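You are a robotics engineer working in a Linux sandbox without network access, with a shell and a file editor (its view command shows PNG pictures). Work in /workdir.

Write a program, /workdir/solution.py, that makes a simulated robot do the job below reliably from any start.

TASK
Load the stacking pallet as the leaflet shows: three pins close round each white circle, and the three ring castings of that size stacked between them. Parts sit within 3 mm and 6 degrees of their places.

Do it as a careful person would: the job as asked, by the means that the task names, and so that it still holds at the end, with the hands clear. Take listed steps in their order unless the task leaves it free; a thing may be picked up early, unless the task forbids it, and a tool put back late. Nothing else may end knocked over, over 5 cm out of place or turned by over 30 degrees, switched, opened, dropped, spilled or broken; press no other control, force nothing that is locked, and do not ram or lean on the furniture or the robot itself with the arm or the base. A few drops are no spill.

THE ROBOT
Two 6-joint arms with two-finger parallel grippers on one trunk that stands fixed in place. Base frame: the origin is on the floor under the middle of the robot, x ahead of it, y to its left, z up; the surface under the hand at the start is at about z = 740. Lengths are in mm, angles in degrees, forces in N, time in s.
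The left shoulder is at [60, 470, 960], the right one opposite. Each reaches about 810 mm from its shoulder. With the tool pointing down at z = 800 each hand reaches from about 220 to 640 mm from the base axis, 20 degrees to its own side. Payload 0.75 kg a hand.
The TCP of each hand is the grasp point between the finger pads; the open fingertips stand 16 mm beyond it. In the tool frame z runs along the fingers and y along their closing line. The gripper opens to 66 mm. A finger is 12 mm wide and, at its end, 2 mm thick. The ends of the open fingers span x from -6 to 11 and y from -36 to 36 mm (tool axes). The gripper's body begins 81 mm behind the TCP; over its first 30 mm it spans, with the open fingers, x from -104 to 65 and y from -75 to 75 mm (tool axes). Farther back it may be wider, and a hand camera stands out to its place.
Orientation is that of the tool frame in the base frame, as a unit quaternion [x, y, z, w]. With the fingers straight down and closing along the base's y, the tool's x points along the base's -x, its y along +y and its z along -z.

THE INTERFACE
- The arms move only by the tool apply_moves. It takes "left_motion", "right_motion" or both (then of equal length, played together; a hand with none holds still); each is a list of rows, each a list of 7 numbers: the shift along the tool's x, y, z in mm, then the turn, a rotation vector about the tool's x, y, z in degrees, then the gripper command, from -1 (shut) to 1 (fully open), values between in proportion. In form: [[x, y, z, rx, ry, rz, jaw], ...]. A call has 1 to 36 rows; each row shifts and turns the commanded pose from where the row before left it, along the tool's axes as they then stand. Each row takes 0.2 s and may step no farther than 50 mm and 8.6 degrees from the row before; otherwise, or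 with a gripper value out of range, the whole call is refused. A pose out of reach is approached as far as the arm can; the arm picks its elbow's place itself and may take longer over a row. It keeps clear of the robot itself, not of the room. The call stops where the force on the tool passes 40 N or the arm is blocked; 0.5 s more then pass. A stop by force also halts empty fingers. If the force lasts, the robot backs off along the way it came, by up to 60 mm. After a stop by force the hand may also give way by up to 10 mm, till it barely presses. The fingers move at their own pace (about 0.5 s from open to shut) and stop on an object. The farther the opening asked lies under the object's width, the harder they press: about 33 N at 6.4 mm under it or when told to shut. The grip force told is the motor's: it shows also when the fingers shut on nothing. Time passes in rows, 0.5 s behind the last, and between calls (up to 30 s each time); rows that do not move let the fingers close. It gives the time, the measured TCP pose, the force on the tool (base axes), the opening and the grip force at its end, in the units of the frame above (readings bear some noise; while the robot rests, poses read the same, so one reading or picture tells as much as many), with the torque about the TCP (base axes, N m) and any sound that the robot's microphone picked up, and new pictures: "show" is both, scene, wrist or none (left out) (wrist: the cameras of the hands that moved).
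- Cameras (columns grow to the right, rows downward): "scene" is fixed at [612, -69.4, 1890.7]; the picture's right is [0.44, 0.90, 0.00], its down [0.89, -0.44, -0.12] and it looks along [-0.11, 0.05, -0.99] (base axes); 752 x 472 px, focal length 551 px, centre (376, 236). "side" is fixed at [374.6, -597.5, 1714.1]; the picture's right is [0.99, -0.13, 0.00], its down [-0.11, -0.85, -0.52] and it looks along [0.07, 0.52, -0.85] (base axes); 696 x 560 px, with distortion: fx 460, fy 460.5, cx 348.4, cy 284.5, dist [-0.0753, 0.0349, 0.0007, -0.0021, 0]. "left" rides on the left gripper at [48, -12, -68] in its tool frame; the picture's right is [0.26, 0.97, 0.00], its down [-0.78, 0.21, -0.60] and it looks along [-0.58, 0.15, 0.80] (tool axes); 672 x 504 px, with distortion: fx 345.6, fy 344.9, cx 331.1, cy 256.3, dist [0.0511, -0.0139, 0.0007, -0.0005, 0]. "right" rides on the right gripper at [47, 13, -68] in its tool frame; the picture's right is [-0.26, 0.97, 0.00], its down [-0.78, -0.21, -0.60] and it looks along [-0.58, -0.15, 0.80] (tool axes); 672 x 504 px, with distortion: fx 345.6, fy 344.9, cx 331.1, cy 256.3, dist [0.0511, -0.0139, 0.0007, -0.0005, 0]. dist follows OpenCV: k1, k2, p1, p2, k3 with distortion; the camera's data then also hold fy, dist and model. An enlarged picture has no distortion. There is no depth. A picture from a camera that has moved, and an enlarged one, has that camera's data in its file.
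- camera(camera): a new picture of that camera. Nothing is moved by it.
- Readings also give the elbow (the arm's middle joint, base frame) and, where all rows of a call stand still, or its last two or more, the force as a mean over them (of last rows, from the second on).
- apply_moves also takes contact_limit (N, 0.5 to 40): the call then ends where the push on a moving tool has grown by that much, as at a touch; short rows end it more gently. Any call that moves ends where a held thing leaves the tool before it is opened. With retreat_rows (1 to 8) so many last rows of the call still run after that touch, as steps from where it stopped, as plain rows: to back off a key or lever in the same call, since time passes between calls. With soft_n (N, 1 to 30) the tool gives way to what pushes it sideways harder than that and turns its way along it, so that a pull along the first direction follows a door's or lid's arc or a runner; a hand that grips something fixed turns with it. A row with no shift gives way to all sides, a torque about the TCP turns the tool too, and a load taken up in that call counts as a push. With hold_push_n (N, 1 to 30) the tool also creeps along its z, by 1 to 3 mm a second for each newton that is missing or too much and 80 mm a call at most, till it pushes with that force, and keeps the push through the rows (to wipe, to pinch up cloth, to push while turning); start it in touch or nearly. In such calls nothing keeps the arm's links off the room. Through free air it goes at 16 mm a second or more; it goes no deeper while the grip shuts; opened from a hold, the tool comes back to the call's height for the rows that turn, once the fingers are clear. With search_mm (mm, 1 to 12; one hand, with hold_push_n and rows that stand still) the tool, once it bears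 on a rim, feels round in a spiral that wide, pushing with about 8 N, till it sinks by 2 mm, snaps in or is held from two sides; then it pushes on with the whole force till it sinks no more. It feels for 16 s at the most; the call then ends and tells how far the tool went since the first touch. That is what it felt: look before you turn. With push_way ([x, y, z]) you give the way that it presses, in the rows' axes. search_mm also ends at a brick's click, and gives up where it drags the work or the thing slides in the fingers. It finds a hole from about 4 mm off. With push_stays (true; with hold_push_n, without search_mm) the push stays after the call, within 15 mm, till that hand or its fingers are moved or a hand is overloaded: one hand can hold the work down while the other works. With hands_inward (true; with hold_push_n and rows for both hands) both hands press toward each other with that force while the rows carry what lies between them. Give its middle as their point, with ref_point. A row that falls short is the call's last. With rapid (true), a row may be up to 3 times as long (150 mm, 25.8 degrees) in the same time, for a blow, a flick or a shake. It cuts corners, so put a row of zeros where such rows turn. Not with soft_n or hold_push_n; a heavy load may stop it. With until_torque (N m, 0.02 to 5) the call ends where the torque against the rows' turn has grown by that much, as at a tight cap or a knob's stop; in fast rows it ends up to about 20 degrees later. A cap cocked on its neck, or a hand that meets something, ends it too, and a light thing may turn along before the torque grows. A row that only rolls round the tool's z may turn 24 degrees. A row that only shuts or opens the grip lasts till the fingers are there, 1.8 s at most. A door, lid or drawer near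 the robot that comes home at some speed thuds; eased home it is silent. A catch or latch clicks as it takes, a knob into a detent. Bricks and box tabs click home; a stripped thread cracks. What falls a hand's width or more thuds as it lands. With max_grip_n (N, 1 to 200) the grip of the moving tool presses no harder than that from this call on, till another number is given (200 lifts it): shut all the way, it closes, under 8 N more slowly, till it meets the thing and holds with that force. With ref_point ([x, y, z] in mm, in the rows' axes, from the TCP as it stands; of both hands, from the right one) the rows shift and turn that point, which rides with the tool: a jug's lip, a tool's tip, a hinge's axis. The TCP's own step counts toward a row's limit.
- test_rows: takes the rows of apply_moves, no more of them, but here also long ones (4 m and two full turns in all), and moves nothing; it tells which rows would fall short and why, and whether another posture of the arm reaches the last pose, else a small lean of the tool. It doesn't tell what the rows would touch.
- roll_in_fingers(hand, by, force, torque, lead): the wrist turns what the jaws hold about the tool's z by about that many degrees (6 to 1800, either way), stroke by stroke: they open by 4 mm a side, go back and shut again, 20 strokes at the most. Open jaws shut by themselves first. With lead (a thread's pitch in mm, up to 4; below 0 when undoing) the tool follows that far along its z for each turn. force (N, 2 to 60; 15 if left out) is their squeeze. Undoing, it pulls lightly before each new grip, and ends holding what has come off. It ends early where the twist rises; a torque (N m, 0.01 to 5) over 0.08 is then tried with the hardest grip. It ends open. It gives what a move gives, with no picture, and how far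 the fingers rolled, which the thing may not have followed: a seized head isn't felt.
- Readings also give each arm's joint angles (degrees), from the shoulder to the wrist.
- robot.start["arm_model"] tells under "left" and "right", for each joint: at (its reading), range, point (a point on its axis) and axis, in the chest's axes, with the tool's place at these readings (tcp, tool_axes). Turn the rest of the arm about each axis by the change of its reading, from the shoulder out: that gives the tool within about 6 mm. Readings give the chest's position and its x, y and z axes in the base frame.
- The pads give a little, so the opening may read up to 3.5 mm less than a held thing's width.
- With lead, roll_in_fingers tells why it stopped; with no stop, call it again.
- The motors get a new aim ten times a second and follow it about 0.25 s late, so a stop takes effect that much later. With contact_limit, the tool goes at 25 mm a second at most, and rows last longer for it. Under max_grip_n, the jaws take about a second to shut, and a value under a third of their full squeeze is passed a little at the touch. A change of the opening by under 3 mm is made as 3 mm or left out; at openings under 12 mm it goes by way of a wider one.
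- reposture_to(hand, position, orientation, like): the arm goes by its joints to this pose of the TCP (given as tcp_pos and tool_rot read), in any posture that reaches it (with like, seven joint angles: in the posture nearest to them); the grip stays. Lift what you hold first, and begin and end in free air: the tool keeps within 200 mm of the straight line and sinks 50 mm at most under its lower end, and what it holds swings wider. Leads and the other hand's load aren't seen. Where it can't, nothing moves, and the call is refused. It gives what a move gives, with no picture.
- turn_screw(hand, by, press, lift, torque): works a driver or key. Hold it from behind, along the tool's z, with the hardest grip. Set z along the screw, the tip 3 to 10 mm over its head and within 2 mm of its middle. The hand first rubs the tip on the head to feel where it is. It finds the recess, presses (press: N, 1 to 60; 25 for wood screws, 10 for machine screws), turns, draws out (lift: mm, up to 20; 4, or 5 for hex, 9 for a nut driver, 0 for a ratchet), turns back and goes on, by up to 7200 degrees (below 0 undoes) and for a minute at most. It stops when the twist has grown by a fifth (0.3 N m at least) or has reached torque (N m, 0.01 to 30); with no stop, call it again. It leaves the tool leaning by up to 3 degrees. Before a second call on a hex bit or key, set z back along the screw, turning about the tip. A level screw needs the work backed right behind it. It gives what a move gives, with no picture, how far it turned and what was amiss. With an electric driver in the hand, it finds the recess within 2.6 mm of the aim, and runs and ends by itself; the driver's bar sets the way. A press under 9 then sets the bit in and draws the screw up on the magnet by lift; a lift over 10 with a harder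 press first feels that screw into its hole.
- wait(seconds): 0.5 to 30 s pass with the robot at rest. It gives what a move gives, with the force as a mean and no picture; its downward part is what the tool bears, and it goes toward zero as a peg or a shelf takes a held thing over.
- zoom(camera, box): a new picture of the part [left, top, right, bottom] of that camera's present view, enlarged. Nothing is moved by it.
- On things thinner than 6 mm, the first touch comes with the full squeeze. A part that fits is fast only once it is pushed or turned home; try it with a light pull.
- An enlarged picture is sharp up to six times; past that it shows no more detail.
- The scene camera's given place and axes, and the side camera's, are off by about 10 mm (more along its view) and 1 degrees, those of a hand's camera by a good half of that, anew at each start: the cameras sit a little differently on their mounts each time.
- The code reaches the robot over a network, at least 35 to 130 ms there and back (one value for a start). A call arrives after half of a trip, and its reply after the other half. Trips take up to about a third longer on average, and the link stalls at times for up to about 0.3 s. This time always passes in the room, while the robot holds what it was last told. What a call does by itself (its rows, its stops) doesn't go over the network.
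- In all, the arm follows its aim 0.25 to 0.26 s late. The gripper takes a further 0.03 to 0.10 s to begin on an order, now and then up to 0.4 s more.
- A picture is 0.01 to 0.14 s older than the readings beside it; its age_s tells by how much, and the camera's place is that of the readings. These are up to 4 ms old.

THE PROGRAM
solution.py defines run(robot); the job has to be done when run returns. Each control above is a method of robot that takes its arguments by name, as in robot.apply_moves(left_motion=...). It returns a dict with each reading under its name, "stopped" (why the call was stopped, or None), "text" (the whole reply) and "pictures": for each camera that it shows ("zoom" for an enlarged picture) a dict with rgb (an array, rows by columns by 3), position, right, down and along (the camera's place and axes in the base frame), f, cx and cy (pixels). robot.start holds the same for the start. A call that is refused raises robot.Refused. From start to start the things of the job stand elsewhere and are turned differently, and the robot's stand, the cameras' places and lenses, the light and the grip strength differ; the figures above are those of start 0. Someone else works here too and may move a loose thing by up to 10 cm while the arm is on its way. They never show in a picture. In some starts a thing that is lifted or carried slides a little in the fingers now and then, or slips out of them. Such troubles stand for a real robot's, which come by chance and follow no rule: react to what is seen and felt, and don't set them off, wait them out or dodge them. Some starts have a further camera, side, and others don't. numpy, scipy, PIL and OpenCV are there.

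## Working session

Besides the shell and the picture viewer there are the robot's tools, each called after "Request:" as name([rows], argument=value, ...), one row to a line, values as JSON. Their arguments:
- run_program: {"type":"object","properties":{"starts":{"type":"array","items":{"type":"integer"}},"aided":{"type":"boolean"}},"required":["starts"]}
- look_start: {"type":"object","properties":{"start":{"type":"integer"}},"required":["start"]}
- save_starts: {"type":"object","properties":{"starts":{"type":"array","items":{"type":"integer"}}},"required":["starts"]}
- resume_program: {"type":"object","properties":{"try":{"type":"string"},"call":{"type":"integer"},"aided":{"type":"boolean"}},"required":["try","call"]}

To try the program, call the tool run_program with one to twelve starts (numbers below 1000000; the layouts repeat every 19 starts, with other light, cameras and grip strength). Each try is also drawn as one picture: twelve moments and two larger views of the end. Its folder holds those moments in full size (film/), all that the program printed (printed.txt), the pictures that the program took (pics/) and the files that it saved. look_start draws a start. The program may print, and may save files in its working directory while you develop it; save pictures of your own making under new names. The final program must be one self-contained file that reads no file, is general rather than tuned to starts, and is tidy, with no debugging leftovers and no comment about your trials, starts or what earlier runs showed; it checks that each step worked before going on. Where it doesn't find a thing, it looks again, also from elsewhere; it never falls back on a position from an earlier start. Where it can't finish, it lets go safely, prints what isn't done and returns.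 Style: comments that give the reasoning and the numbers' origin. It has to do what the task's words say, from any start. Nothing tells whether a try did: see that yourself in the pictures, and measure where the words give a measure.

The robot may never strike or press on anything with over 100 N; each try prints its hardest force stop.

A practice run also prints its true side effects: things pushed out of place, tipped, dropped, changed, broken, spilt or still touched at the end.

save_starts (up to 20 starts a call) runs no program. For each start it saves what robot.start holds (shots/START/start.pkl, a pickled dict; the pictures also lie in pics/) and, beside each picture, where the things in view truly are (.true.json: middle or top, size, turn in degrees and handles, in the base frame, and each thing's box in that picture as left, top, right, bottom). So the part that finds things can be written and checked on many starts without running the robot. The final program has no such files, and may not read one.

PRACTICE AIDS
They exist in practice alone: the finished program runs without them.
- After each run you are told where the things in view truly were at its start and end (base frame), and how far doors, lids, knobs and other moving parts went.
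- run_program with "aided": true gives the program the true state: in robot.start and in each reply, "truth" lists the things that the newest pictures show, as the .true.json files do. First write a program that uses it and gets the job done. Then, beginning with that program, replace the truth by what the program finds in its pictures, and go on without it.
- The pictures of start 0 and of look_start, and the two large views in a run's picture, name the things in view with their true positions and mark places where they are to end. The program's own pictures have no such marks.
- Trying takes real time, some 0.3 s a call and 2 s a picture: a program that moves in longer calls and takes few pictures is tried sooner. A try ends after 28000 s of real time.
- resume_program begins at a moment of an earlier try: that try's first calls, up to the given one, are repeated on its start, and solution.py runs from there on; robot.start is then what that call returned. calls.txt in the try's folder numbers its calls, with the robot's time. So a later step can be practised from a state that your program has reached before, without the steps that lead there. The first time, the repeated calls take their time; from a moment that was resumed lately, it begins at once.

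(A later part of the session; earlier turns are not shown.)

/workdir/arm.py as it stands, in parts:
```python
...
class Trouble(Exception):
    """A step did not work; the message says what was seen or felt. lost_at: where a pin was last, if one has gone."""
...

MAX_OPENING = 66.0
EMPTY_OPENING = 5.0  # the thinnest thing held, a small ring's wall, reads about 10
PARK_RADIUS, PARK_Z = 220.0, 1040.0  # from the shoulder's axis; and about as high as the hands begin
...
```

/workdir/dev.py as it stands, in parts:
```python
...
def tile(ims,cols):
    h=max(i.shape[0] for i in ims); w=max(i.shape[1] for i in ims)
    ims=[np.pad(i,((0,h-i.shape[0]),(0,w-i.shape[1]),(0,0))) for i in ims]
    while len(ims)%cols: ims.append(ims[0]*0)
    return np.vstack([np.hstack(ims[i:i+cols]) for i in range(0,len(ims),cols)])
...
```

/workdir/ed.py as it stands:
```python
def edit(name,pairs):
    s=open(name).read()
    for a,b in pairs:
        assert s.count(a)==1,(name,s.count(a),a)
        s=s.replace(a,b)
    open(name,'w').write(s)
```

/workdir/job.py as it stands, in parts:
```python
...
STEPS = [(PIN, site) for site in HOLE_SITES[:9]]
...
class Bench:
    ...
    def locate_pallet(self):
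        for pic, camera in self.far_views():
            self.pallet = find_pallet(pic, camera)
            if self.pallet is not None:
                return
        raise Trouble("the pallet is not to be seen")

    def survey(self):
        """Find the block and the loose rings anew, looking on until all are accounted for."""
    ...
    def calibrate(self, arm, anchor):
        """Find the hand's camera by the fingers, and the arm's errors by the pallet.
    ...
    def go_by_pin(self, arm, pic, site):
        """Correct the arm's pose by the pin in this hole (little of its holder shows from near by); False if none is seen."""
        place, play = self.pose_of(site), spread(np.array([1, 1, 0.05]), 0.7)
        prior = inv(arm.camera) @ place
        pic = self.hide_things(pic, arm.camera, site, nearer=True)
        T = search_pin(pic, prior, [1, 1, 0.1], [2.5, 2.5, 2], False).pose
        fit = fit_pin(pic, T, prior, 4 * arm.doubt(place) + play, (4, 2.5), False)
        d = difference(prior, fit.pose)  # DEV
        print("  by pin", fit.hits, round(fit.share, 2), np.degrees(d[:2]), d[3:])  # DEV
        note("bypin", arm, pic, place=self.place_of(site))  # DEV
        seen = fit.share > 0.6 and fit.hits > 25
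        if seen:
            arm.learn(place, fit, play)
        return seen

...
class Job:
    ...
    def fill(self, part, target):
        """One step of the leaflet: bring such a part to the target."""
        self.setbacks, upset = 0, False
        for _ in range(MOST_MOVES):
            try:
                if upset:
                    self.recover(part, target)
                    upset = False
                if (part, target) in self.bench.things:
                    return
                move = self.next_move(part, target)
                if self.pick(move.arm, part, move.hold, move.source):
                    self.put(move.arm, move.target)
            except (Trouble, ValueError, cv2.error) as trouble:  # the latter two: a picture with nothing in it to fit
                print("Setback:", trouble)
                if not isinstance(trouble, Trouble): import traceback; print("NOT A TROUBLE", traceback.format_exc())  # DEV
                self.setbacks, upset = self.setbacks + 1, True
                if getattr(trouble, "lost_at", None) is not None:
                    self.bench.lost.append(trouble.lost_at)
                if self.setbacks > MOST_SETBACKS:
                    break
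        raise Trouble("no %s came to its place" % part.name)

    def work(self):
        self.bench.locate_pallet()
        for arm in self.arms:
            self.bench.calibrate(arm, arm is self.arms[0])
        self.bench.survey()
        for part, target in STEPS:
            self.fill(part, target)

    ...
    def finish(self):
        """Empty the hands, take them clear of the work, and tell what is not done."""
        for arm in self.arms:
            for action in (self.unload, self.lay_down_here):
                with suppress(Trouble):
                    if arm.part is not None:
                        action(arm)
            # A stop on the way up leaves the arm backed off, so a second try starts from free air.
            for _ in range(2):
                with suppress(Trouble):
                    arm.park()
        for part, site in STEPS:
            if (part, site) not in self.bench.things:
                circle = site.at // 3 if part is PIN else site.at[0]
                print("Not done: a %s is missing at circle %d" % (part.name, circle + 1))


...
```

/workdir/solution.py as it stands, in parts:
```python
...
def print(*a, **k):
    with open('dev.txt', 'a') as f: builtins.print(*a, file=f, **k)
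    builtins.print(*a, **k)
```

```bash
cd /workdir && python3 - <<'E'
from ed import edit
edit('arm.py',[('''MAX_OPENING = 66.0
''','''TROUBLES = (Trouble, ValueError, cv2.error)  # the latter two come of a picture with nothing in it to fit

MAX_OPENING = 66.0
''')])
edit('job.py',[
('''            except (Trouble, ValueError, cv2.error) as trouble:  # the latter two: a picture with nothing in it to fit
''','''            except TROUBLES as trouble:
'''),
('''    def work(self):
        self.bench.locate_pallet()
        for arm in self.arms:
            self.bench.calibrate(arm, arm is self.arms[0])
        self.bench.survey()
        for part, target in STEPS:
''','''    def look_round(self):
        """Find the pallet, the arms' errors and the parts."""
        for _ in range(3):
            try:
                self.bench.locate_pallet()
                for arm in self.arms:
                    self.bench.calibrate(arm, arm is self.arms[0])
                return self.bench.survey()
            except TROUBLES as trouble:
                print("Setback:", trouble)
        raise Trouble("the things of the job were not found")

    def work(self):
        self.look_round()
        for part, target in STEPS:
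'''),
('''                with suppress(Trouble):
                    if arm.part''','''                with suppress(*TROUBLES):
                    if arm.part'''),
('''        """Correct the arm's pose by the pin in this hole (little of its holder shows from near by); False if none is seen."""''',
 '''        """Correct the arm's pose by the pin in this hole, as its holder hardly shows from near by; False if none is seen."""'''),
])
E
sh mkfinal.sh | head -3; cat runs/02[4-9]*/dev.txt runs/03*/dev.txt | grep "^first" | sed 's/[(),]/ /g' | awk '{n++; if($3<f||!f)f=$3; if($4=="None")no++; else {if($4<h||!h)h=$4; if($5<s||!s)s=$5}} END{print n,"min finger share",f,"none",no,"min hits",h,"min share",s}'; ls -d runs/02[4-9]* runs/03* | wc -l;  cat runs/02[4-9]*/dev.txt runs/03*/dev.txt | grep "^first" | sort -k3,3n | head -5
cp final.py solution.py; cp final.py old/final_032.py
```

```text
unused globals []
unused attrs set()
unused local rise {'per_mm'}
152 min finger share 0.86 none  min hits 256 min share 0.79
76
first left 0.86 (289, 0.81)
first left 0.92 (319, 0.91)
first left 0.92 (350, np.float64(0.91))
first left 0.92 (409, np.float64(0.87))
first left 0.92 (434, 0.9)
```

Request:
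run_program(starts=[67,68,69,70,71,72,73,74,75,76,77,78])

```text
start 67: the program ran to its end; ended at 1323 s after 596 calls; force stops 0; side effects: none; picture: runs/032_start67/film.png
truly, at the start (base frame, mm): locating pin middle [372.0, -185.0, 781.0], turned -84.0 degrees; locating pin middle [376.0, -229.0, 781.0], turned -84.0 degrees; locating pin middle [380.0, -273.0, 781.0], turned -84.0 degrees; locating pin middle [416.0, -181.0, 781.0], turned -84.0 degrees; locating pin middle [420.0, -225.0, 781.0], turned -84.0 degrees; locating pin middle [424.0, -269.0, 781.0], turned -84.0 degrees; locating pin middle [459.0, -177.0, 781.0], turned -84.0 degrees; locating pin middle [464.0, -221.0, 781.0], turned -84.0 degrees; locating pin middle [468.0, -264.0, 781.0], turned -84.0 degrees; large ring casting middle [408.0, 283.0, 748.0], turned -59.0 degrees; large ring casting middle [577.0, 464.0, 748.0], turned -51.0 degrees; large ring casting middle [470.0, -404.0, 748.0], turned -8.0 degrees; medium ring casting middle [345.0, 435.0, 748.0], turned -70.0 degrees; medium ring casting middle [534.0, 277.0, 748.0], turned -79.0 degrees; medium ring casting middle [593.0, -343.0, 748.0], turned 18.0 degrees; small ring casting middle [730.0, 465.0, 748.0], turned -84.0 degrees
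truly, at the end (base frame, mm): locating pin middle [570.0, 162.0, 784.0], turned -8.0 degrees; locating pin middle [564.0, 44.0, 784.0], turned 4.0 degrees; locating pin middle [558.0, -65.0, 784.0], turned -16.0 degrees; locating pin middle [495.0, 205.0, 784.0], turned -34.0 degrees; locating pin middle [498.0, 82.0, 784.0], turned -37.0 degrees; locating pin middle [501.0, -32.0, 784.0], turned -9.0 degrees; locating pin middle [495.0, 118.0, 784.0], turned -3.0 degrees; locating pin middle [498.0, 6.0, 784.0], turned 0.0 degrees; locating pin middle [501.0, -98.0, 784.0], turned -114.0 degrees; large ring casting middle [520.0, 161.0, 788.0], turned -125.0 degrees; large ring casting middle [519.0, 161.0, 772.0], turned -79.0 degrees; large ring casting middle [520.0, 162.0, 804.0], turned 75.0 degrees; medium ring casting middle [520.0, 45.0, 788.0], turned 153.0 degrees; medium ring casting middle [521.0, 43.0, 772.0], turned -32.0 degrees; medium ring casting middle [519.0, 44.0, 804.0], turned 122.0 degrees; small ring casting middle [520.0, -65.0, 788.0], turned -27.0 degrees

start 68: the program ran to its end; ended at 1140 s after 518 calls; force stops 0; side effects: none; picture: runs/032_start68/film.png
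truly, at the start (base frame, mm): locating pin middle [298.0, -151.0, 781.0], turned -67.0 degrees; locating pin middle [316.0, -192.0, 781.0], turned -67.0 degrees; locating pin middle [333.0, -232.0, 781.0], turned -67.0 degrees; locating pin middle [339.0, -134.0, 781.0], turned -67.0 degrees; locating pin middle [356.0, -174.0, 781.0], turned -67.0 degrees; locating pin middle [374.0, -215.0, 781.0], turned -67.0 degrees; locating pin middle [379.0, -117.0, 781.0], turned -67.0 degrees; locating pin middle [397.0, -157.0, 781.0], turned -67.0 degrees; locating pin middle [414.0, -197.0, 781.0], turned -67.0 degrees; large ring casting middle [381.0, 191.0, 748.0], turned -97.0 degrees; large ring casting middle [583.0, 422.0, 748.0], turned -44.0 degrees; large ring casting middle [459.0, -334.0, 748.0], turned 19.0 degrees; medium ring casting middle [388.0, 355.0, 748.0], turned -80.0 degrees; medium ring casting middle [527.0, 272.0, 748.0], turned -68.0 degrees; medium ring casting middle [693.0, -387.0, 748.0], turned -23.0 degrees; small ring casting middle [735.0, 369.0, 748.0], turned -130.0 degrees
truly, at the end (base frame, mm): locating pin middle [495.0, 68.0, 784.0], turned -54.0 degrees; locating pin middle [498.0, -44.0, 784.0], turned -14.0 degrees; locating pin middle [501.0, -82.0, 784.0], turned 2.0 degrees; locating pin middle [495.0, 156.0, 784.0], turned 22.0 degrees; locating pin middle [559.0, -115.0, 784.0], turned -17.0 degrees; locating pin middle [501.0, -148.0, 784.0], turned -61.0 degrees; locating pin middle [570.0, 112.0, 784.0], turned -52.0 degrees; locating pin middle [498.0, 33.0, 784.0], turned -124.0 degrees; locating pin middle [564.0, -6.0, 784.0], turned -130.0 degrees; large ring casting middle [520.0, 111.0, 788.0],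 turned -179.0 degrees; large ring casting middle [519.0, 111.0, 772.0], turned -107.0 degrees; large ring casting middle [521.0, 112.0, 804.0], turned 125.0 degrees; medium ring casting middle [521.0, -6.0, 804.0], turned 176.0 degrees; medium ring casting middle [521.0, -7.0, 772.0], turned -37.0 degrees; medium ring casting middle [519.0, -7.0, 788.0], turned 5.0 degrees; small ring casting middle [520.0, -114.0, 788.0], turned 150.0 degrees
Setback: the small ring slipped out of the left hand

start 69: the program ran to its end; ended at 1140 s after 526 calls; force stops 1, the hardest at 40 N; side effects: none; picture: runs/032_start69/film.png
truly, at the start (base frame, mm): locating pin middle [322.0, -189.0, 781.0], turned -52.0 degrees; locating pin middle [349.0, -224.0, 781.0], turned -52.0 degrees; locating pin middle [376.0, -259.0, 781.0], turned -52.0 degrees; locating pin middle [356.0, -162.0, 781.0], turned -52.0 degrees; locating pin middle [383.0, -197.0, 781.0], turned -52.0 degrees; locating pin middle [410.0, -232.0, 781.0], turned -52.0 degrees; locating pin middle [391.0, -135.0, 781.0], turned -52.0 degrees; locating pin middle [418.0, -170.0, 781.0], turned -52.0 degrees; locating pin middle [445.0, -205.0, 781.0], turned -52.0 degrees; large ring casting middle [379.0, 192.0, 748.0], turned -81.0 degrees; large ring casting middle [579.0, 420.0, 748.0], turned 11.0 degrees; large ring casting middle [373.0, -394.0, 748.0], turned -8.0 degrees; medium ring casting middle [330.0, 325.0, 748.0], turned -116.0 degrees; medium ring casting middle [592.0, 244.0, 748.0], turned -165.0 degrees; medium ring casting middle [607.0, -391.0, 748.0], turned -38.0 degrees; small ring casting middle [762.0, 381.0, 748.0], turned -85.0 degrees
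truly, at the end (base frame, mm): locating pin middle [495.0, 68.0, 784.0], turned 12.0 degrees; locating pin middle [558.0, -115.0, 784.0], turned -120.0 degrees; locating pin middle [498.0, 33.0, 784.0], turned -89.0 degrees; locating pin middle [495.0, 156.0, 784.0], turned -58.0 degrees; locating pin middle [501.0, -82.0, 784.0], turned -101.0 degrees; locating pin middle [498.0, -45.0, 784.0], turned -104.0 degrees; locating pin middle [571.0, 112.0, 784.0], turned 14.0 degrees; locating pin middle [501.0, -148.0, 784.0], turned -54.0 degrees; locating pin middle [564.0, -6.0, 784.0], turned -129.0 degrees; large ring casting middle [519.0, 112.0, 788.0], turned -162.0 degrees; large ring casting middle [521.0, 112.0, 772.0], turned -56.0 degrees; large ring casting middle [520.0, 112.0, 804.0], turned 5.0 degrees; medium ring casting middle [519.0, -4.0, 804.0], turned -11.0 degrees; medium ring casting middle [519.0, -5.0, 788.0], turned -155.0 degrees; medium ring casting middle [520.0, -6.0, 772.0], turned 50.0 degrees; small ring casting middle [520.0, -115.0, 804.0], turned 111.0 degrees

start 70: the program ran to its end; ended at 1119 s after 511 calls; force stops 0; side effects: none; picture: runs/032_start70/film.png
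truly, at the start (base frame, mm): locating pin middle [337.0, -141.0, 781.0], turned -100.0 degrees; locating pin middle [329.0, -185.0, 781.0], turned -100.0 degrees; locating pin middle [321.0, -228.0, 781.0], turned -100.0 degrees; locating pin middle [380.0, -149.0, 781.0], turned -100.0 degrees; locating pin middle [372.0, -193.0, 781.0], turned -100.0 degrees; locating pin middle [364.0, -236.0, 781.0], turned -100.0 degrees; locating pin middle [423.0, -157.0, 781.0], turned -100.0 degrees; locating pin middle [415.0, -201.0, 781.0], turned -100.0 degrees; locating pin middle [407.0, -244.0, 781.0], turned -100.0 degrees; large ring casting middle [359.0, 229.0, 748.0], turned -73.0 degrees; large ring casting middle [578.0, 399.0, 748.0], turned -47.0 degrees; large ring casting middle [389.0, -411.0, 748.0], turned -26.0 degrees; medium ring casting middle [407.0, 367.0, 748.0], turned -59.0 degrees; medium ring casting middle [553.0, 216.0, 748.0], turned -80.0 degrees; medium ring casting middle [571.0, -414.0, 748.0], turned 8.0 degrees; small ring casting middle [742.0, 373.0, 748.0], turned -76.0 degrees
truly, at the end (base frame, mm): locating pin middle [571.0, 112.0, 784.0], turned -55.0 degrees; locating pin middle [495.0, 68.0, 784.0], turned -22.0 degrees; locating pin middle [501.0, -148.0, 784.0], turned -98.0 degrees; locating pin middle [495.0, 155.0, 784.0], turned -46.0 degrees; locating pin middle [501.0, -82.0, 784.0], turned -163.0 degrees; locating pin middle [558.0, -115.0, 784.0], turned -176.0 degrees; locating pin middle [565.0, -6.0, 784.0], turned -33.0 degrees; locating pin middle [498.0, 33.0, 784.0], turned -144.0 degrees; locating pin middle [498.0, -44.0, 784.0], turned -26.0 degrees; large ring casting middle [520.0, 111.0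, 788.0], turned -174.0 degrees; large ring casting middle [520.0, 112.0, 772.0], turned -122.0 degrees; large ring casting middle [520.0, 112.0, 804.0], turned -47.0 degrees; medium ring casting middle [522.0, -7.0, 804.0], turned -26.0 degrees; medium ring casting middle [520.0, -6.0, 788.0], turned -64.0 degrees; medium ring casting middle [520.0, -6.0, 772.0], turned 121.0 degrees; small ring casting middle [521.0, -116.0, 804.0], turned -101.0 degrees

start 71: the program ran to its end; ended at 1343 s after 607 calls; force stops 0; side effects: none; picture: runs/032_start71/film.png
truly, at the start (base frame, mm): locating pin middle [390.0, -203.0, 781.0], turned -107.0 degrees; locating pin middle [377.0, -245.0, 781.0], turned -107.0 degrees; locating pin middle [365.0, -287.0, 781.0], turned -107.0 degrees; locating pin middle [432.0, -215.0, 781.0], turned -107.0 degrees; locating pin middle [419.0, -257.0, 781.0], turned -107.0 degrees; locating pin middle [407.0, -300.0, 781.0], turned -107.0 degrees; locating pin middle [474.0, -228.0, 781.0], turned -107.0 degrees; locating pin middle [462.0, -270.0, 781.0], turned -107.0 degrees; locating pin middle [449.0, -312.0, 781.0], turned -107.0 degrees; large ring casting middle [337.0, 224.0, 748.0], turned -71.0 degrees; large ring casting middle [574.0, 407.0, 748.0], turned -60.0 degrees; large ring casting middle [474.0, -405.0, 748.0], turned -11.0 degrees; medium ring casting middle [362.0, 360.0, 748.0], turned -94.0 degrees; medium ring casting middle [464.0, 300.0, 748.0], turned -89.0 degrees; medium ring casting middle [651.0, -413.0, 748.0], turned -25.0 degrees; small ring casting middle [709.0, 377.0, 748.0], turned -115.0 degrees
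truly, at the end (base frame, mm): locating pin middle [501.0, -82.0, 784.0], turned -153.0 degrees; locating pin middle [501.0, -148.0, 784.0], turned -143.0 degrees; locating pin middle [558.0, -115.0, 784.0], turned -167.0 degrees; locating pin middle [565.0, -6.0, 784.0], turned -57.0 degrees; locating pin middle [498.0, 33.0, 784.0], turned -146.0 degrees; locating pin middle [498.0, -45.0, 784.0], turned -34.0 degrees; locating pin middle [495.0, 69.0, 784.0], turned -154.0 degrees; locating pin middle [495.0, 156.0, 784.0], turned -119.0 degrees; locating pin middle [571.0, 112.0, 784.0], turned -169.0 degrees; large ring casting middle [521.0, 112.0, 788.0], turned 17.0 degrees; large ring casting middle [521.0, 113.0, 772.0], turned -128.0 degrees; large ring casting middle [521.0, 113.0, 804.0], turned 98.0 degrees; medium ring casting middle [520.0, -5.0, 804.0], turned -112.0 degrees; medium ring casting middle [521.0, -5.0, 788.0], turned -104.0 degrees; medium ring casting middle [521.0, -6.0, 772.0], turned 23.0 degrees; small ring casting middle [520.0, -115.0, 804.0], turned -165.0 degrees
Setback: the large ring slipped out of the left hand
Setback: the medium ring is not where it was
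Setback: the medium ring slipped out of the left hand

start 72: the program ran to its end; ended at 1285 s after 577 calls; force stops 0; side effects: none; picture: runs/032_start72/film.png
truly, at the start (base frame, mm): locating pin middle [351.0, -233.0, 781.0], turned -83.0 degrees; locating pin middle [356.0, -276.0, 781.0], turned -83.0 degrees; locating pin middle [361.0, -320.0, 781.0], turned -83.0 degrees; locating pin middle [394.0, -227.0, 781.0], turned -83.0 degrees; locating pin middle [400.0, -271.0, 781.0], turned -83.0 degrees; locating pin middle [405.0, -315.0, 781.0], turned -83.0 degrees; locating pin middle [438.0, -222.0, 781.0], turned -83.0 degrees; locating pin middle [443.0, -266.0, 781.0], turned -83.0 degrees; locating pin middle [449.0, -309.0, 781.0], turned -83.0 degrees; large ring casting middle [379.0, 215.0, 748.0], turned 148.0 degrees; large ring casting middle [579.0, 393.0, 748.0], turned -55.0 degrees; large ring casting middle [450.0, -420.0, 748.0], turned 1.0 degrees; medium ring casting middle [429.0, 406.0, 748.0], turned 100.0 degrees; medium ring casting middle [566.0, 229.0, 748.0], turned -39.0 degrees; medium ring casting middle [585.0, -407.0, 748.0], turned 4.0 degrees; small ring casting middle [686.0, 382.0, 748.0], turned -93.0 degrees
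truly, at the end (base frame, mm): locating pin middle [571.0, 112.0, 784.0], turned -9.0 degrees; locating pin middle [498.0, -44.0, 784.0], turned -11.0 degrees; locating pin middle [501.0, -82.0, 784.0], turned 9.0 degrees; locating pin middle [495.0, 155.0, 784.0], turned -46.0 degrees; locating pin middle [559.0, -115.0, 784.0], turned -137.0 degrees; locating pin middle [501.0, -148.0, 784.0], turned -26.0 degrees; locating pin middle [495.0, 68.0, 784.0], turned -25.0 degrees; locating pin middle [565.0, -6.0, 784.0], turned -126.0 degrees; locating pin middle [498.0, 32.0, 784.0], turned -122.0 degrees; large ring casting middle [520.0, 112.0, 788.0], turned -151.0 degrees; large ring casting middle [520.0, 111.0, 772.0], turned -116.0 degrees; large ring casting middle [520.0, 112.0, 804.0], turned 78.0 degrees; medium ring casting middle [521.0, -5.0, 804.0], turned 134.0 degrees; medium ring casting middle [519.0, -6.0, 788.0], turned -27.0 degrees; medium ring casting middle [520.0, -7.0, 772.0], turned 111.0 degrees; small ring casting middle [520.0, -116.0, 788.0], turned -157.0 degrees
Setback: the small ring slipped out of the left hand
Setback: the small ring is not where it was
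Setback: the small ring slipped out of the right hand

start 73: the program ran to its end; ended at 1169 s after 541 calls; force stops 0; side effects: none; picture: runs/032_start73/film.png
truly, at the start (base frame, mm): locating pin middle [396.0, -203.0, 781.0], turned -94.0 degrees; locating pin middle [393.0, -247.0, 781.0], turned -94.0 degrees; locating pin middle [390.0, -291.0, 781.0], turned -94.0 degrees; locating pin middle [440.0, -207.0, 781.0], turned -94.0 degrees; locating pin middle [437.0, -250.0, 781.0], turned -94.0 degrees; locating pin middle [434.0, -294.0, 781.0], turned -94.0 degrees; locating pin middle [484.0, -210.0, 781.0], turned -94.0 degrees; locating pin middle [481.0, -254.0, 781.0], turned -94.0 degrees; locating pin middle [478.0, -298.0, 781.0], turned -94.0 degrees; large ring casting middle [371.0, 196.0, 748.0], turned -86.0 degrees; large ring casting middle [587.0, 384.0, 748.0], turned -26.0 degrees; large ring casting middle [433.0, -440.0, 748.0], turned -28.0 degrees; medium ring casting middle [431.0, 420.0, 748.0], turned -114.0 degrees; medium ring casting middle [467.0, 301.0, 748.0], turned -82.0 degrees; medium ring casting middle [611.0, -434.0, 748.0], turned -46.0 degrees; small ring casting middle [701.0, 423.0, 748.0], turned -84.0 degrees
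truly, at the end (base frame, mm): locating pin middle [571.0, 112.0, 784.0], turned -13.0 degrees; locating pin middle [498.0, -44.0, 784.0], turned -1.0 degrees; locating pin middle [501.0, -82.0, 784.0], turned -7.0 degrees; locating pin middle [495.0, 155.0, 784.0], turned -38.0 degrees; locating pin middle [558.0, -115.0, 784.0], turned -6.0 degrees; locating pin middle [501.0, -148.0, 784.0], turned -68.0 degrees; locating pin middle [495.0, 69.0, 784.0], turned -17.0 degrees; locating pin middle [497.0, 33.0, 784.0], turned -122.0 degrees; locating pin middle [565.0, -6.0, 784.0], turned -129.0 degrees; large ring casting middle [521.0, 111.0, 788.0], turned -1.0 degrees; large ring casting middle [520.0, 112.0, 772.0], turned -88.0 degrees; large ring casting middle [521.0, 113.0, 804.0], turned 81.0 degrees; medium ring casting middle [520.0, -5.0, 804.0], turned 134.0 degrees; medium ring casting middle [520.0, -6.0, 788.0], turned 177.0 degrees; medium ring casting middle [520.0, -7.0, 772.0], turned 54.0 degrees; small ring casting middle [522.0, -115.0, 804.0], turned -104.0 degrees

start 74: the program ran to its end; ended at 1262 s after 565 calls; force stops 0; side effects: none; picture: runs/032_start74/film.png
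truly, at the start (base frame, mm): locating pin middle [353.0, -185.0, 781.0], turned -115.0 degrees; locating pin middle [334.0, -224.0, 781.0], turned -115.0 degrees; locating pin middle [315.0, -264.0, 781.0], turned -115.0 degrees; locating pin middle [393.0, -204.0, 781.0], turned -115.0 degrees; locating pin middle [374.0, -243.0, 781.0], turned -115.0 degrees; locating pin middle [355.0, -283.0, 781.0], turned -115.0 degrees; locating pin middle [433.0, -222.0, 781.0], turned -115.0 degrees; locating pin middle [414.0, -262.0, 781.0], turned -115.0 degrees; locating pin middle [395.0, -302.0, 781.0], turned -115.0 degrees; large ring casting middle [423.0, 216.0, 748.0], turned -61.0 degrees; large ring casting middle [563.0, 447.0, 748.0], turned -87.0 degrees; large ring casting middle [404.0, -403.0, 748.0], turned 101.0 degrees; medium ring casting middle [443.0, 378.0, 748.0], turned -72.0 degrees; medium ring casting middle [554.0, 332.0, 748.0], turned -80.0 degrees; medium ring casting middle [512.0, -399.0, 748.0], turned -10.0 degrees; small ring casting middle [781.0, 373.0, 748.0], turned -122.0 degrees
truly, at the end (base frame, mm): locating pin middle [570.0, 112.0, 784.0], turned -121.0 degrees; locating pin middle [501.0, -148.0, 784.0], turned -169.0 degrees; locating pin middle [501.0, -82.0, 784.0], turned 179.0 degrees; locating pin middle [498.0, 32.0, 784.0], turned -55.0 degrees; locating pin middle [559.0, -115.0, 784.0], turned -175.0 degrees; locating pin middle [498.0, -44.0, 784.0], turned -169.0 degrees; locating pin middle [564.0, -6.0, 784.0], turned -161.0 degrees; locating pin middle [495.0, 69.0, 784.0], turned -147.0 degrees; locating pin middle [495.0, 156.0, 784.0], turned -176.0 degrees; large ring casting middle [521.0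, 112.0, 788.0], turned 27.0 degrees; large ring casting middle [521.0, 113.0, 772.0], turned -166.0 degrees; large ring casting middle [520.0, 112.0, 804.0], turned -178.0 degrees; medium ring casting middle [520.0, -5.0, 804.0], turned -39.0 degrees; medium ring casting middle [520.0, -6.0, 788.0], turned -177.0 degrees; medium ring casting middle [521.0, -6.0, 772.0], turned 103.0 degrees; small ring casting middle [521.0, -115.0, 804.0], turned 45.0 degrees

start 75: the program ran to its end; ended at 1245 s after 554 calls; force stops 0; side effects: none; picture: runs/032_start75/film.png
truly, at the start (base frame, mm): locating pin middle [423.0, -233.0, 781.0], turned -75.0 degrees; locating pin middle [435.0, -276.0, 781.0], turned -75.0 degrees; locating pin middle [446.0, -318.0, 781.0], turned -75.0 degrees; locating pin middle [465.0, -222.0, 781.0], turned -75.0 degrees; locating pin middle [477.0, -264.0, 781.0], turned -75.0 degrees; locating pin middle [489.0, -307.0, 781.0], turned -75.0 degrees; locating pin middle [508.0, -210.0, 781.0], turned -75.0 degrees; locating pin middle [519.0, -253.0, 781.0], turned -75.0 degrees; locating pin middle [531.0, -295.0, 781.0], turned -75.0 degrees; large ring casting middle [399.0, 196.0, 748.0], turned 58.0 degrees; large ring casting middle [574.0, 417.0, 748.0], turned -66.0 degrees; large ring casting middle [426.0, -437.0, 748.0], turned -25.0 degrees; medium ring casting middle [451.0, 379.0, 748.0], turned 23.0 degrees; medium ring casting middle [533.0, 227.0, 748.0], turned -31.0 degrees; medium ring casting middle [593.0, -453.0, 748.0], turned 83.0 degrees; small ring casting middle [698.0, 397.0, 748.0], turned -111.0 degrees
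truly, at the end (base frame, mm): locating pin middle [570.0, 112.0, 784.0], turned 21.0 degrees; locating pin middle [559.0, -115.0, 784.0], turned -1.0 degrees; locating pin middle [564.0, -6.0, 784.0], turned -98.0 degrees; locating pin middle [495.0, 156.0, 784.0], turned -39.0 degrees; locating pin middle [501.0, -82.0, 784.0], turned -100.0 degrees; locating pin middle [498.0, 32.0, 784.0], turned -97.0 degrees; locating pin middle [495.0, 69.0, 784.0], turned -5.0 degrees; locating pin middle [501.0, -148.0, 784.0], turned -63.0 degrees; locating pin middle [498.0, -45.0, 784.0], turned -96.0 degrees; large ring casting middle [521.0, 111.0, 788.0], turned -21.0 degrees; large ring casting middle [521.0, 112.0, 772.0], turned -134.0 degrees; large ring casting middle [520.0, 113.0, 804.0], turned 19.0 degrees; medium ring casting middle [521.0, -6.0, 804.0], turned 56.0 degrees; medium ring casting middle [520.0, -7.0, 788.0], turned -10.0 degrees; medium ring casting middle [520.0, -6.0, 772.0], turned -170.0 degrees; small ring casting middle [519.0, -115.0, 788.0], turned 179.0 degrees
Setback: the pin sticks

start 76: the program ran to its end; ended at 1090 s after 483 calls; force stops 0; side effects: none; picture: runs/032_start76/film.png
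truly, at the start (base frame, mm): locating pin middle [330.0, -163.0, 781.0], turned -77.0 degrees; locating pin middle [340.0, -206.0, 781.0], turned -77.0 degrees; locating pin middle [350.0, -249.0, 781.0], turned -77.0 degrees; locating pin middle [373.0, -153.0, 781.0], turned -77.0 degrees; locating pin middle [383.0, -196.0, 781.0], turned -77.0 degrees; locating pin middle [393.0, -239.0, 781.0], turned -77.0 degrees; locating pin middle [416.0, -143.0, 781.0], turned -77.0 degrees; locating pin middle [426.0, -186.0, 781.0], turned -77.0 degrees; locating pin middle [436.0, -229.0, 781.0], turned -77.0 degrees; large ring casting middle [441.0, 275.0, 748.0], turned -93.0 degrees; large ring casting middle [592.0, 445.0, 748.0], turned 88.0 degrees; large ring casting middle [407.0, -435.0, 748.0], turned -32.0 degrees; medium ring casting middle [383.0, 384.0, 748.0], turned -121.0 degrees; medium ring casting middle [582.0, 312.0, 748.0], turned -65.0 degrees; medium ring casting middle [659.0, -397.0, 748.0], turned -22.0 degrees; small ring casting middle [709.0, 407.0, 748.0], turned -93.0 degrees
truly, at the end (base frame, mm): locating pin middle [570.0, 112.0, 784.0], turned -105.0 degrees; locating pin middle [564.0, -6.0, 784.0], turned -30.0 degrees; locating pin middle [559.0, -115.0, 784.0], turned -11.0 degrees; locating pin middle [495.0, 156.0, 784.0], turned -18.0 degrees; locating pin middle [498.0, 33.0, 784.0], turned -12.0 degrees; locating pin middle [501.0, -81.0, 784.0], turned -8.0 degrees; locating pin middle [495.0, 69.0, 784.0], turned -13.0 degrees; locating pin middle [498.0, -44.0, 784.0], turned 4.0 degrees; locating pin middle [501.0, -148.0, 784.0], turned -65.0 degrees; large ring casting middle [520.0, 111.0, 788.0], turned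 176.0 degrees; large ring casting middle [520.0, 112.0, 772.0], turned 23.0 degrees; large ring casting middle [521.0, 113.0, 804.0], turned 82.0 degrees; medium ring casting middle [519.0, -6.0, 804.0], turned 129.0 degrees; medium ring casting middle [519.0, -5.0, 788.0], turned -161.0 degrees; medium ring casting middle [520.0, -6.0, 772.0], turned 8.0 degrees; small ring casting middle [520.0, -115.0, 788.0], turned -174.0 degrees

start 77: the program ran to its end; ended at 1258 s after 583 calls; force stops 0; side effects: none; picture: runs/032_start77/film.png
truly, at the start (base frame, mm): locating pin middle [452.0, -223.0, 781.0], turned -82.0 degrees; locating pin middle [459.0, -267.0, 781.0], turned -82.0 degrees; locating pin middle [465.0, -310.0, 781.0], turned -82.0 degrees; locating pin middle [496.0, -217.0, 781.0], turned -82.0 degrees; locating pin middle [502.0, -261.0, 781.0], turned -82.0 degrees; locating pin middle [508.0, -304.0, 781.0], turned -82.0 degrees; locating pin middle [540.0, -211.0, 781.0], turned -82.0 degrees; locating pin middle [546.0, -254.0, 781.0], turned -82.0 degrees; locating pin middle [552.0, -298.0, 781.0], turned -82.0 degrees; large ring casting middle [436.0, 231.0, 748.0], turned -90.0 degrees; large ring casting middle [580.0, 385.0, 748.0], turned -50.0 degrees; large ring casting middle [464.0, -443.0, 748.0], turned -102.0 degrees; medium ring casting middle [329.0, 381.0, 748.0], turned -76.0 degrees; medium ring casting middle [546.0, 243.0, 748.0], turned -38.0 degrees; medium ring casting middle [650.0, -405.0, 748.0], turned -37.0 degrees; small ring casting middle [751.0, 392.0, 748.0], turned -85.0 degrees
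truly, at the end (base frame, mm): locating pin middle [570.0, 112.0, 784.0], turned 3.0 degrees; locating pin middle [564.0, -6.0, 784.0], turned -18.0 degrees; locating pin middle [558.0, -115.0, 784.0], turned -19.0 degrees; locating pin middle [495.0, 155.0, 784.0], turned -40.0 degrees; locating pin middle [498.0, 33.0, 784.0], turned -7.0 degrees; locating pin middle [501.0, -148.0, 784.0], turned -66.0 degrees; locating pin middle [495.0, 69.0, 784.0], turned -10.0 degrees; locating pin middle [498.0, -45.0, 784.0], turned -5.0 degrees; locating pin middle [501.0, -82.0, 784.0], turned -33.0 degrees; large ring casting middle [520.0, 111.0, 788.0], turned -41.0 degrees; large ring casting middle [520.0, 112.0, 772.0], turned -112.0 degrees; large ring casting middle [520.0, 113.0, 804.0], turned -26.0 degrees; medium ring casting middle [519.0, -7.0, 804.0], turned 9.0 degrees; medium ring casting middle [520.0, -7.0, 788.0], turned -28.0 degrees; medium ring casting middle [520.0, -5.0, 772.0], turned 62.0 degrees; small ring casting middle [520.0, -115.0, 788.0], turned -127.0 degrees

start 78: the program ran to its end; ended at 1248 s after 564 calls; force stops 0; side effects: none; picture: runs/032_start78/film.png
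truly, at the start (base frame, mm): locating pin middle [347.0, -207.0, 781.0], turned -94.0 degrees; locating pin middle [344.0, -251.0, 781.0], turned -94.0 degrees; locating pin middle [341.0, -295.0, 781.0], turned -94.0 degrees; locating pin middle [391.0, -210.0, 781.0], turned -94.0 degrees; locating pin middle [388.0, -254.0, 781.0], turned -94.0 degrees; locating pin middle [385.0, -298.0, 781.0], turned -94.0 degrees; locating pin middle [435.0, -213.0, 781.0], turned -94.0 degrees; locating pin middle [432.0, -257.0, 781.0], turned -94.0 degrees; locating pin middle [429.0, -301.0, 781.0], turned -94.0 degrees; large ring casting middle [350.0, 234.0, 748.0], turned -67.0 degrees; large ring casting middle [589.0, 408.0, 748.0], turned 7.0 degrees; large ring casting middle [356.0, -442.0, 748.0], turned -62.0 degrees; medium ring casting middle [352.0, 382.0, 748.0], turned -80.0 degrees; medium ring casting middle [489.0, 239.0, 748.0], turned -52.0 degrees; medium ring casting middle [617.0, -410.0, 748.0], turned 1.0 degrees; small ring casting middle [704.0, 394.0, 748.0], turned -64.0 degrees
truly, at the end (base frame, mm): locating pin middle [498.0, -44.0, 784.0], turned -153.0 degrees; locating pin middle [558.0, -115.0, 784.0], turned -159.0 degrees; locating pin middle [501.0, -81.0, 784.0], turned -12.0 degrees; locating pin middle [495.0, 156.0, 784.0], turned -176.0 degrees; locating pin middle [498.0, 32.0, 784.0], turned -130.0 degrees; locating pin middle [501.0, -148.0, 784.0], turned -27.0 degrees; locating pin middle [571.0, 112.0, 784.0], turned -4.0 degrees; locating pin middle [495.0, 69.0, 784.0], turned -123.0 degrees; locating pin middle [564.0, -6.0, 784.0], turned -127.0 degrees; large ring casting middle [521.0, 112.0, 788.0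], turned 24.0 degrees; large ring casting middle [521.0, 113.0, 772.0], turned -72.0 degrees; large ring casting middle [521.0, 113.0, 804.0], turned -81.0 degrees; medium ring casting middle [522.0, -5.0, 804.0], turned -36.0 degrees; medium ring casting middle [521.0, -6.0, 788.0], turned -33.0 degrees; medium ring casting middle [521.0, -5.0, 772.0], turned 100.0 degrees; small ring casting middle [521.0, -115.0, 788.0], turned -31.0 degrees
Setback: the small ring slipped out of the left hand
```

```bash
cd /workdir && head -5 runs/032_start69/calls.txt | cut -c1-250; grep -n -i -B4 -A6 "stop\|force" runs/032_start69/calls.txt | cut -c1-260 | head -60; ls runs/032_start69 runs/032_start69/film; ls runs/032_start69/pics | tail -5
```

```text
1 0.8 s reposture_to
2 7.8 s apply_moves
3 8.6 s reposture_to
4 14.2 s apply_moves
5 14.2 s camera
runs/032_start69:
calls.txt
film
film.png
pics
printed.txt
solution.py

runs/032_start69/film:
00_0s.png
01_34s.png
02_76s.png
03_123s.png
04_186s.png
05_275s.png
06_341s.png
07_474s.png
08_670s.png
09_837s.png
10_992s.png
11_1140s.png
570_right.png
572_right.json
572_right.png
578_right.json
578_right.png
```

```bash
cd /workdir && cat > ends.py <<'E'
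import sys; from dev import *
ims=[]
for d in sorted(glob.glob(f'runs/{sys.argv[1]}_*')):
    f=sorted(glob.glob(d+'/film/*.png'))[-1]; im=cv2.imread(f); h,w=im.shape[:2]
    c=im[int(h*.25):int(h*.72),int(w*.25):int(w*.75)]
    c=cv2.resize(c,(500,int(500*c.shape[0]/c.shape[1])),interpolation=cv2.INTER_CUBIC); cv2.putText(c,d[-7:],(5,20),0,.7,(0,255,255),2); ims.append(c)
print(im.shape)
cv2.imwrite('v/a.png',tile(ims,4))
E
python3 ends.py 032
```

```text
(400, 640, 3)
```

View /workdir/v/a.png

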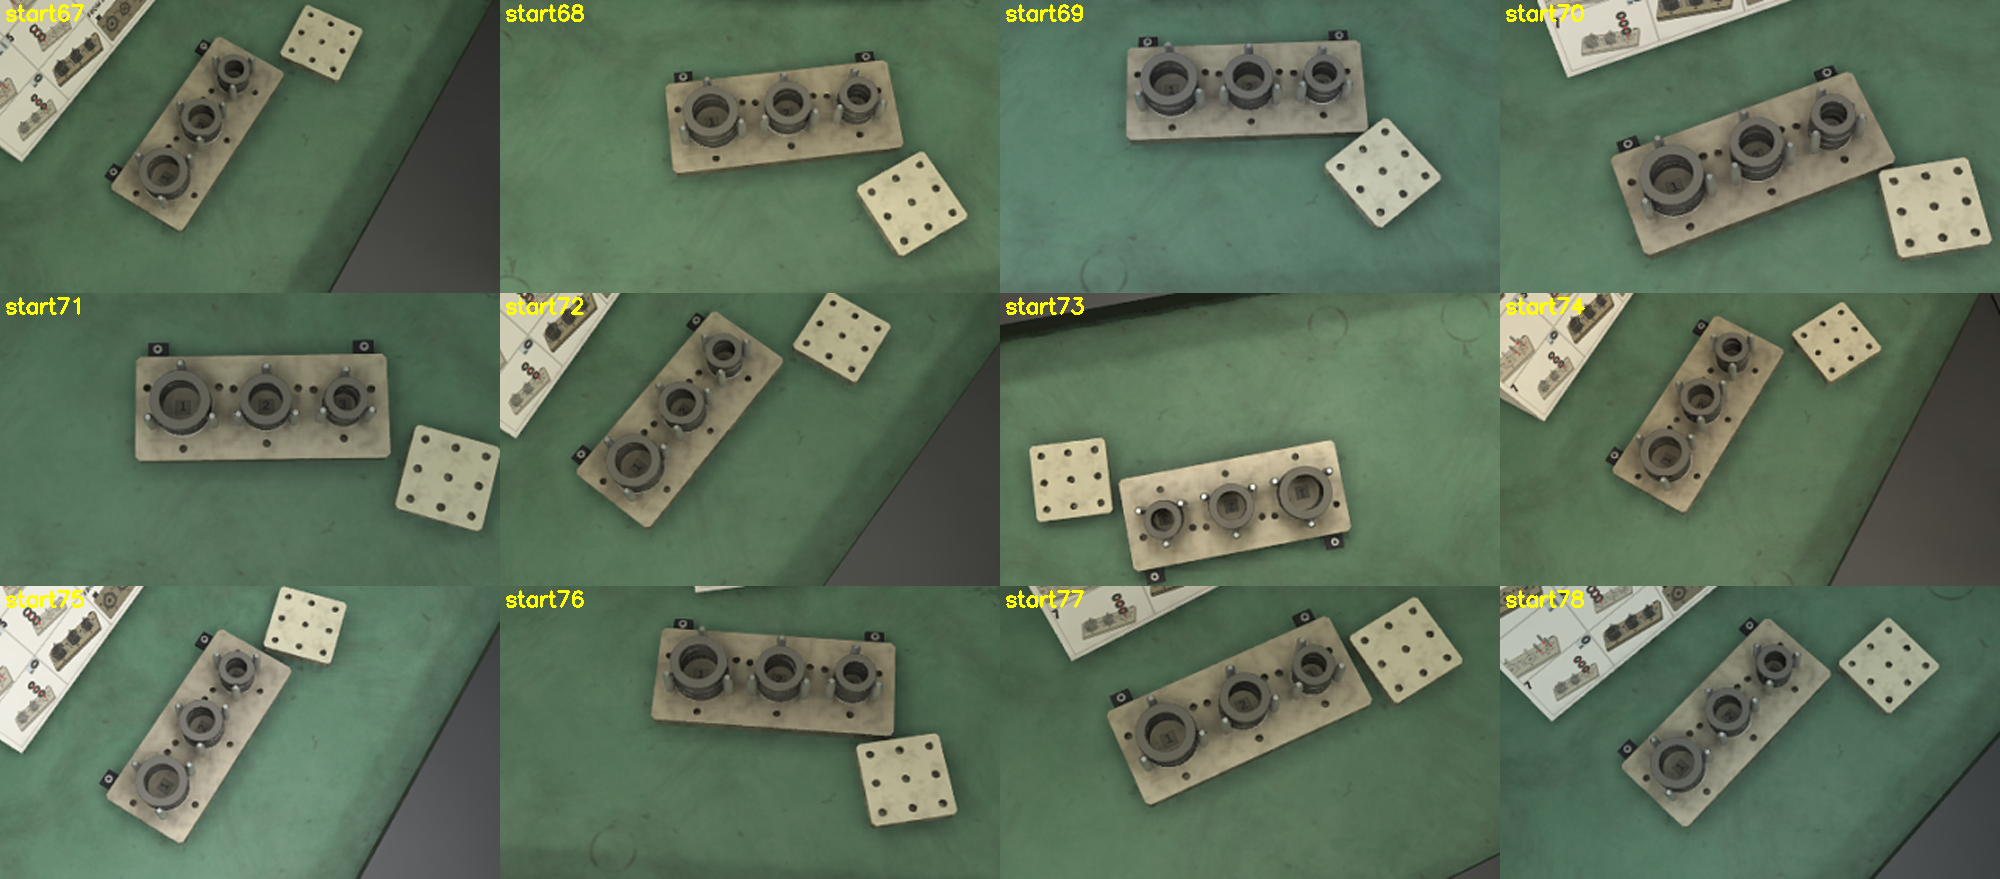

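```bash
cd /workdir && ls && cmp solution.py old/final_032.py && echo same && wc -l solution.py && ls -d */ && ls tries 2>/dev/null | tail -20
```

```text
arm.py
arm0.py
cov.py
dev.py
dev.txt
devhook.py
e1.py
ed.py
ends.py
exp.py
exp2.py
exp_drop.py
exp_old.py
final.py
job.py
keep.py
layouts.pkl
mk.sh
mkfinal.sh
o1.txt
o2.txt
old
pics
placed.pkl
plan.py
runs
shots
sm.sh
solution.py
start0
t1.py
t10.py
t11.py
t12.py
t13.py
t14.py
t15.py
t16.py
t17.py
t18.py
t19.py
t2.py
t20.py
t21.py
t22.py
t23.py
t24.py
t25.py
t26.py
t27.py
t28.py
t3.py
t30.py
t31.py
t32.py
t33.py
t34.py
t4.py
t5.py
t6.py
t7.py
t8.py
t9.py
v
vis.py
same
2286 solution.py
old/
pics/
runs/
shots/
start0/
v/
```

```bash
cd /workdir && sed -n 1,120p solution.py
```

```text
"""Load the stacking pallet: three pins close round each white circle, then three rings stacked between them.

The fixed cameras find the pallet, the block with the pins and the rings roughly. The arms' readings are several
millimetres and degrees off, so everything fine goes by the hands' cameras: the known outlines of the fingers, the
pallet and the parts are laid over each picture, which tells where the hand truly is and how the part sits in it.
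The last millimetre is felt. Each part is looked at before it is gripped, in the fingers, and in its place. After
any trouble the hands are emptied, the parts are found anew, and the step is planned again.

Lengths are mm; angles are radians unless they go by the name of degrees or through np.radians or around().
"""
import copy
from collections import namedtuple
from contextlib import suppress
from functools import lru_cache
from itertools import chain, product

import cv2
import numpy as np
from scipy.spatial import ConvexHull
from scipy.spatial.transform import Rotation

# ----------------------------------------------------------------------------
# Geometry. Poses are 4 x 4 matrices.
# ----------------------------------------------------------------------------

X, Y, Z = np.eye(3)


def rot(vector):
    return cv2.Rodrigues(np.asarray(vector, float))[0]


def rotvec(matrix):
    return Rotation.from_matrix(matrix).as_rotvec()


def pose(R, p):
    T = np.eye(4)
    T[:3, :3], T[:3, 3] = R, p
    return T


def shift(p):
    return pose(np.eye(3), p)


def flat_pose(x, y, z, yaw=0.0):
    return pose(rot(Z * yaw), [x, y, z])


def twist(x):
    return pose(rot(x[:3]), x[3:])


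def inv(T):
    return pose(T[:3, :3].T, -T[:3, :3].T @ T[:3, 3])


def apply(T, points):
    return np.asarray(points, float) @ T[:3, :3].T + T[:3, 3]


def norm(v):
    return np.linalg.norm(v, axis=-1)


def wrap(angle):
    return (angle + np.pi) % (2 * np.pi) - np.pi


def turn_onto(a, b):
    """The smallest rotation that takes unit vector a to unit vector b."""
    axis = np.cross(a, b)
    return rot(axis / max(norm(axis), 1e-12) * np.arctan2(norm(axis), a @ b))


def difference(A, B):
    """The small turn and shift, in A's frame, that lead from pose A to pose B."""
    D = inv(A) @ B
    return np.r_[rotvec(D[:3, :3]), D[:3, 3]]


def adjoint(T):
    """Carries a small turn and shift from the frame T into the frame that T is given in."""
    R, p = T[:3, :3], T[:3, 3]
    return np.block([[R, np.zeros((3, 3))], [np.cross(p, R.T).T, R]])


def spread(degrees, mm):
    """A pose's covariance from its standard errors, one for all axes or one for each."""
    return np.diag(np.r_[np.radians(degrees) * np.ones(3), mm * np.ones(3)] ** 2)


def carried(T, covariance):
    return adjoint(T) @ covariance @ adjoint(T).T


def hull_of(points):
    return points[ConvexHull(points).vertices]


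def around(radius, degrees):
    a = np.radians(np.asarray(degrees, float))
    return np.stack([radius * np.cos(a), radius * np.sin(a), 0 * a], -1)


# ----------------------------------------------------------------------------
# The parts' shapes, measured in enlarged pictures. Every part's frame has its
# origin in the middle of its top face, with z up.
# ----------------------------------------------------------------------------

TABLE_Z = 740.0  # given with the robot

RING_R = (42.0, 36.0, 30.0)  # large, medium, small: circles 1, 2, 3
BORE_R = (27.9, 22.9, 17.9)
RING_H, TOP_CHAMFER, FOOT_CHAMFER = 16.0, 1.05, 1.35

# Pallet: y runs from circle 3 to circle 1. Six holes lie round each circle; the
# three close ones take the pins and leave a ring 1.2 mm of play.
PALLET_H = 24.0
```

```bash
cd /workdir && ls runs | tail -8 && ls runs/032* | head -40 && grep -n "def grip\|def take_command\|reposture_to\|\.stopped\|\"stopped\"" solution.py && cat mk.sh mkfinal.sh
```

```text
032_start71
032_start72
032_start73
032_start74
032_start75
032_start76
032_start77
032_start78
runs/032_start67:
calls.txt
film
film.png
pics
printed.txt
solution.py

runs/032_start68:
calls.txt
film
film.png
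pics
printed.txt
solution.py

runs/032_start69:
calls.txt
film
film.png
pics
printed.txt
solution.py

runs/032_start70:
calls.txt
film
film.png
pics
printed.txt
solution.py

runs/032_start71:
calls.txt
film
film.png
pics
printed.txt
solution.py

1040:                cut = reply["stopped"] or "short" in reply["text"]
1054:    def take_command(self):
1061:            self.take_readings(self.robot.reposture_to(hand=self.name, position=position, orientation=orientation,
1124:    def grip(self, opening):
cd /workdir; cat vis.py arm.py plan.py job.py | sed -E '/# DEV/ s/\bprint\(/dprint(/' > solution.py; cat devhook.py >> solution.py; python3 -c "import solution"
cat vis.py arm.py plan.py job.py | grep -v '# DEV$' > final.py
python3 - <<'P'
import ast,re,builtins
src=open('final.py').read(); tree=ast.parse(src)
names=[n.id for n in ast.walk(tree) if isinstance(n,ast.Name) and isinstance(n.ctx,ast.Load)]+[n.attr for n in ast.walk(tree) if isinstance(n,ast.Attribute) and isinstance(n.ctx,ast.Load)]
defs=[n.name for n in ast.walk(tree) if isinstance(n,(ast.FunctionDef,ast.ClassDef))]
defs+=[t.id for n in tree.body if isinstance(n,ast.Assign) for t in ast.walk(n) if isinstance(t,ast.Name) and isinstance(t.ctx,ast.Store)]
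defs+=[(a.asname or a.name) for n in tree.body if isinstance(n,(ast.Import,ast.ImportFrom)) for a in n.names]
print('unused globals',[d for d in defs if d not in names and not d.startswith('__')])
print('unused attrs',{n.attr for n in ast.walk(tree) if isinstance(n,ast.Attribute) and isinstance(n.ctx,ast.Store)}-set(names))
for f in ast.walk(tree):
    if isinstance(f,ast.FunctionDef):
        load={n.id for n in ast.walk(f) if isinstance(n,ast.Name) and isinstance(n.ctx,ast.Load)}
        store={n.id for n in ast.walk(f) if isinstance(n,ast.Name) and isinstance(n.ctx,ast.Store)}|{a.arg for g in ast.walk(f) if isinstance(g,(ast.FunctionDef,ast.Lambda)) for a in g.args.args}|{h.name for h in ast.walk(f) if isinstance(h,ast.ExceptHandler) and h.name}
        if store-load-{'_','self'}: print('unused local',f.name,store-load-{'_','self'})
        und=load-store-set(defs)-set(dir(builtins))
        if und: print('undefined?',f.name,und)
L=src.split('\n'); print(len(L),'lines; >120:',sum(len(l)>120 for l in L),'>130:',sum(len(l)>130 for l in L),'max',max(map(len,L)))
print([l for l in L if 'print(' in l or 'DEV' in l or 'dev_' in l])
P
```

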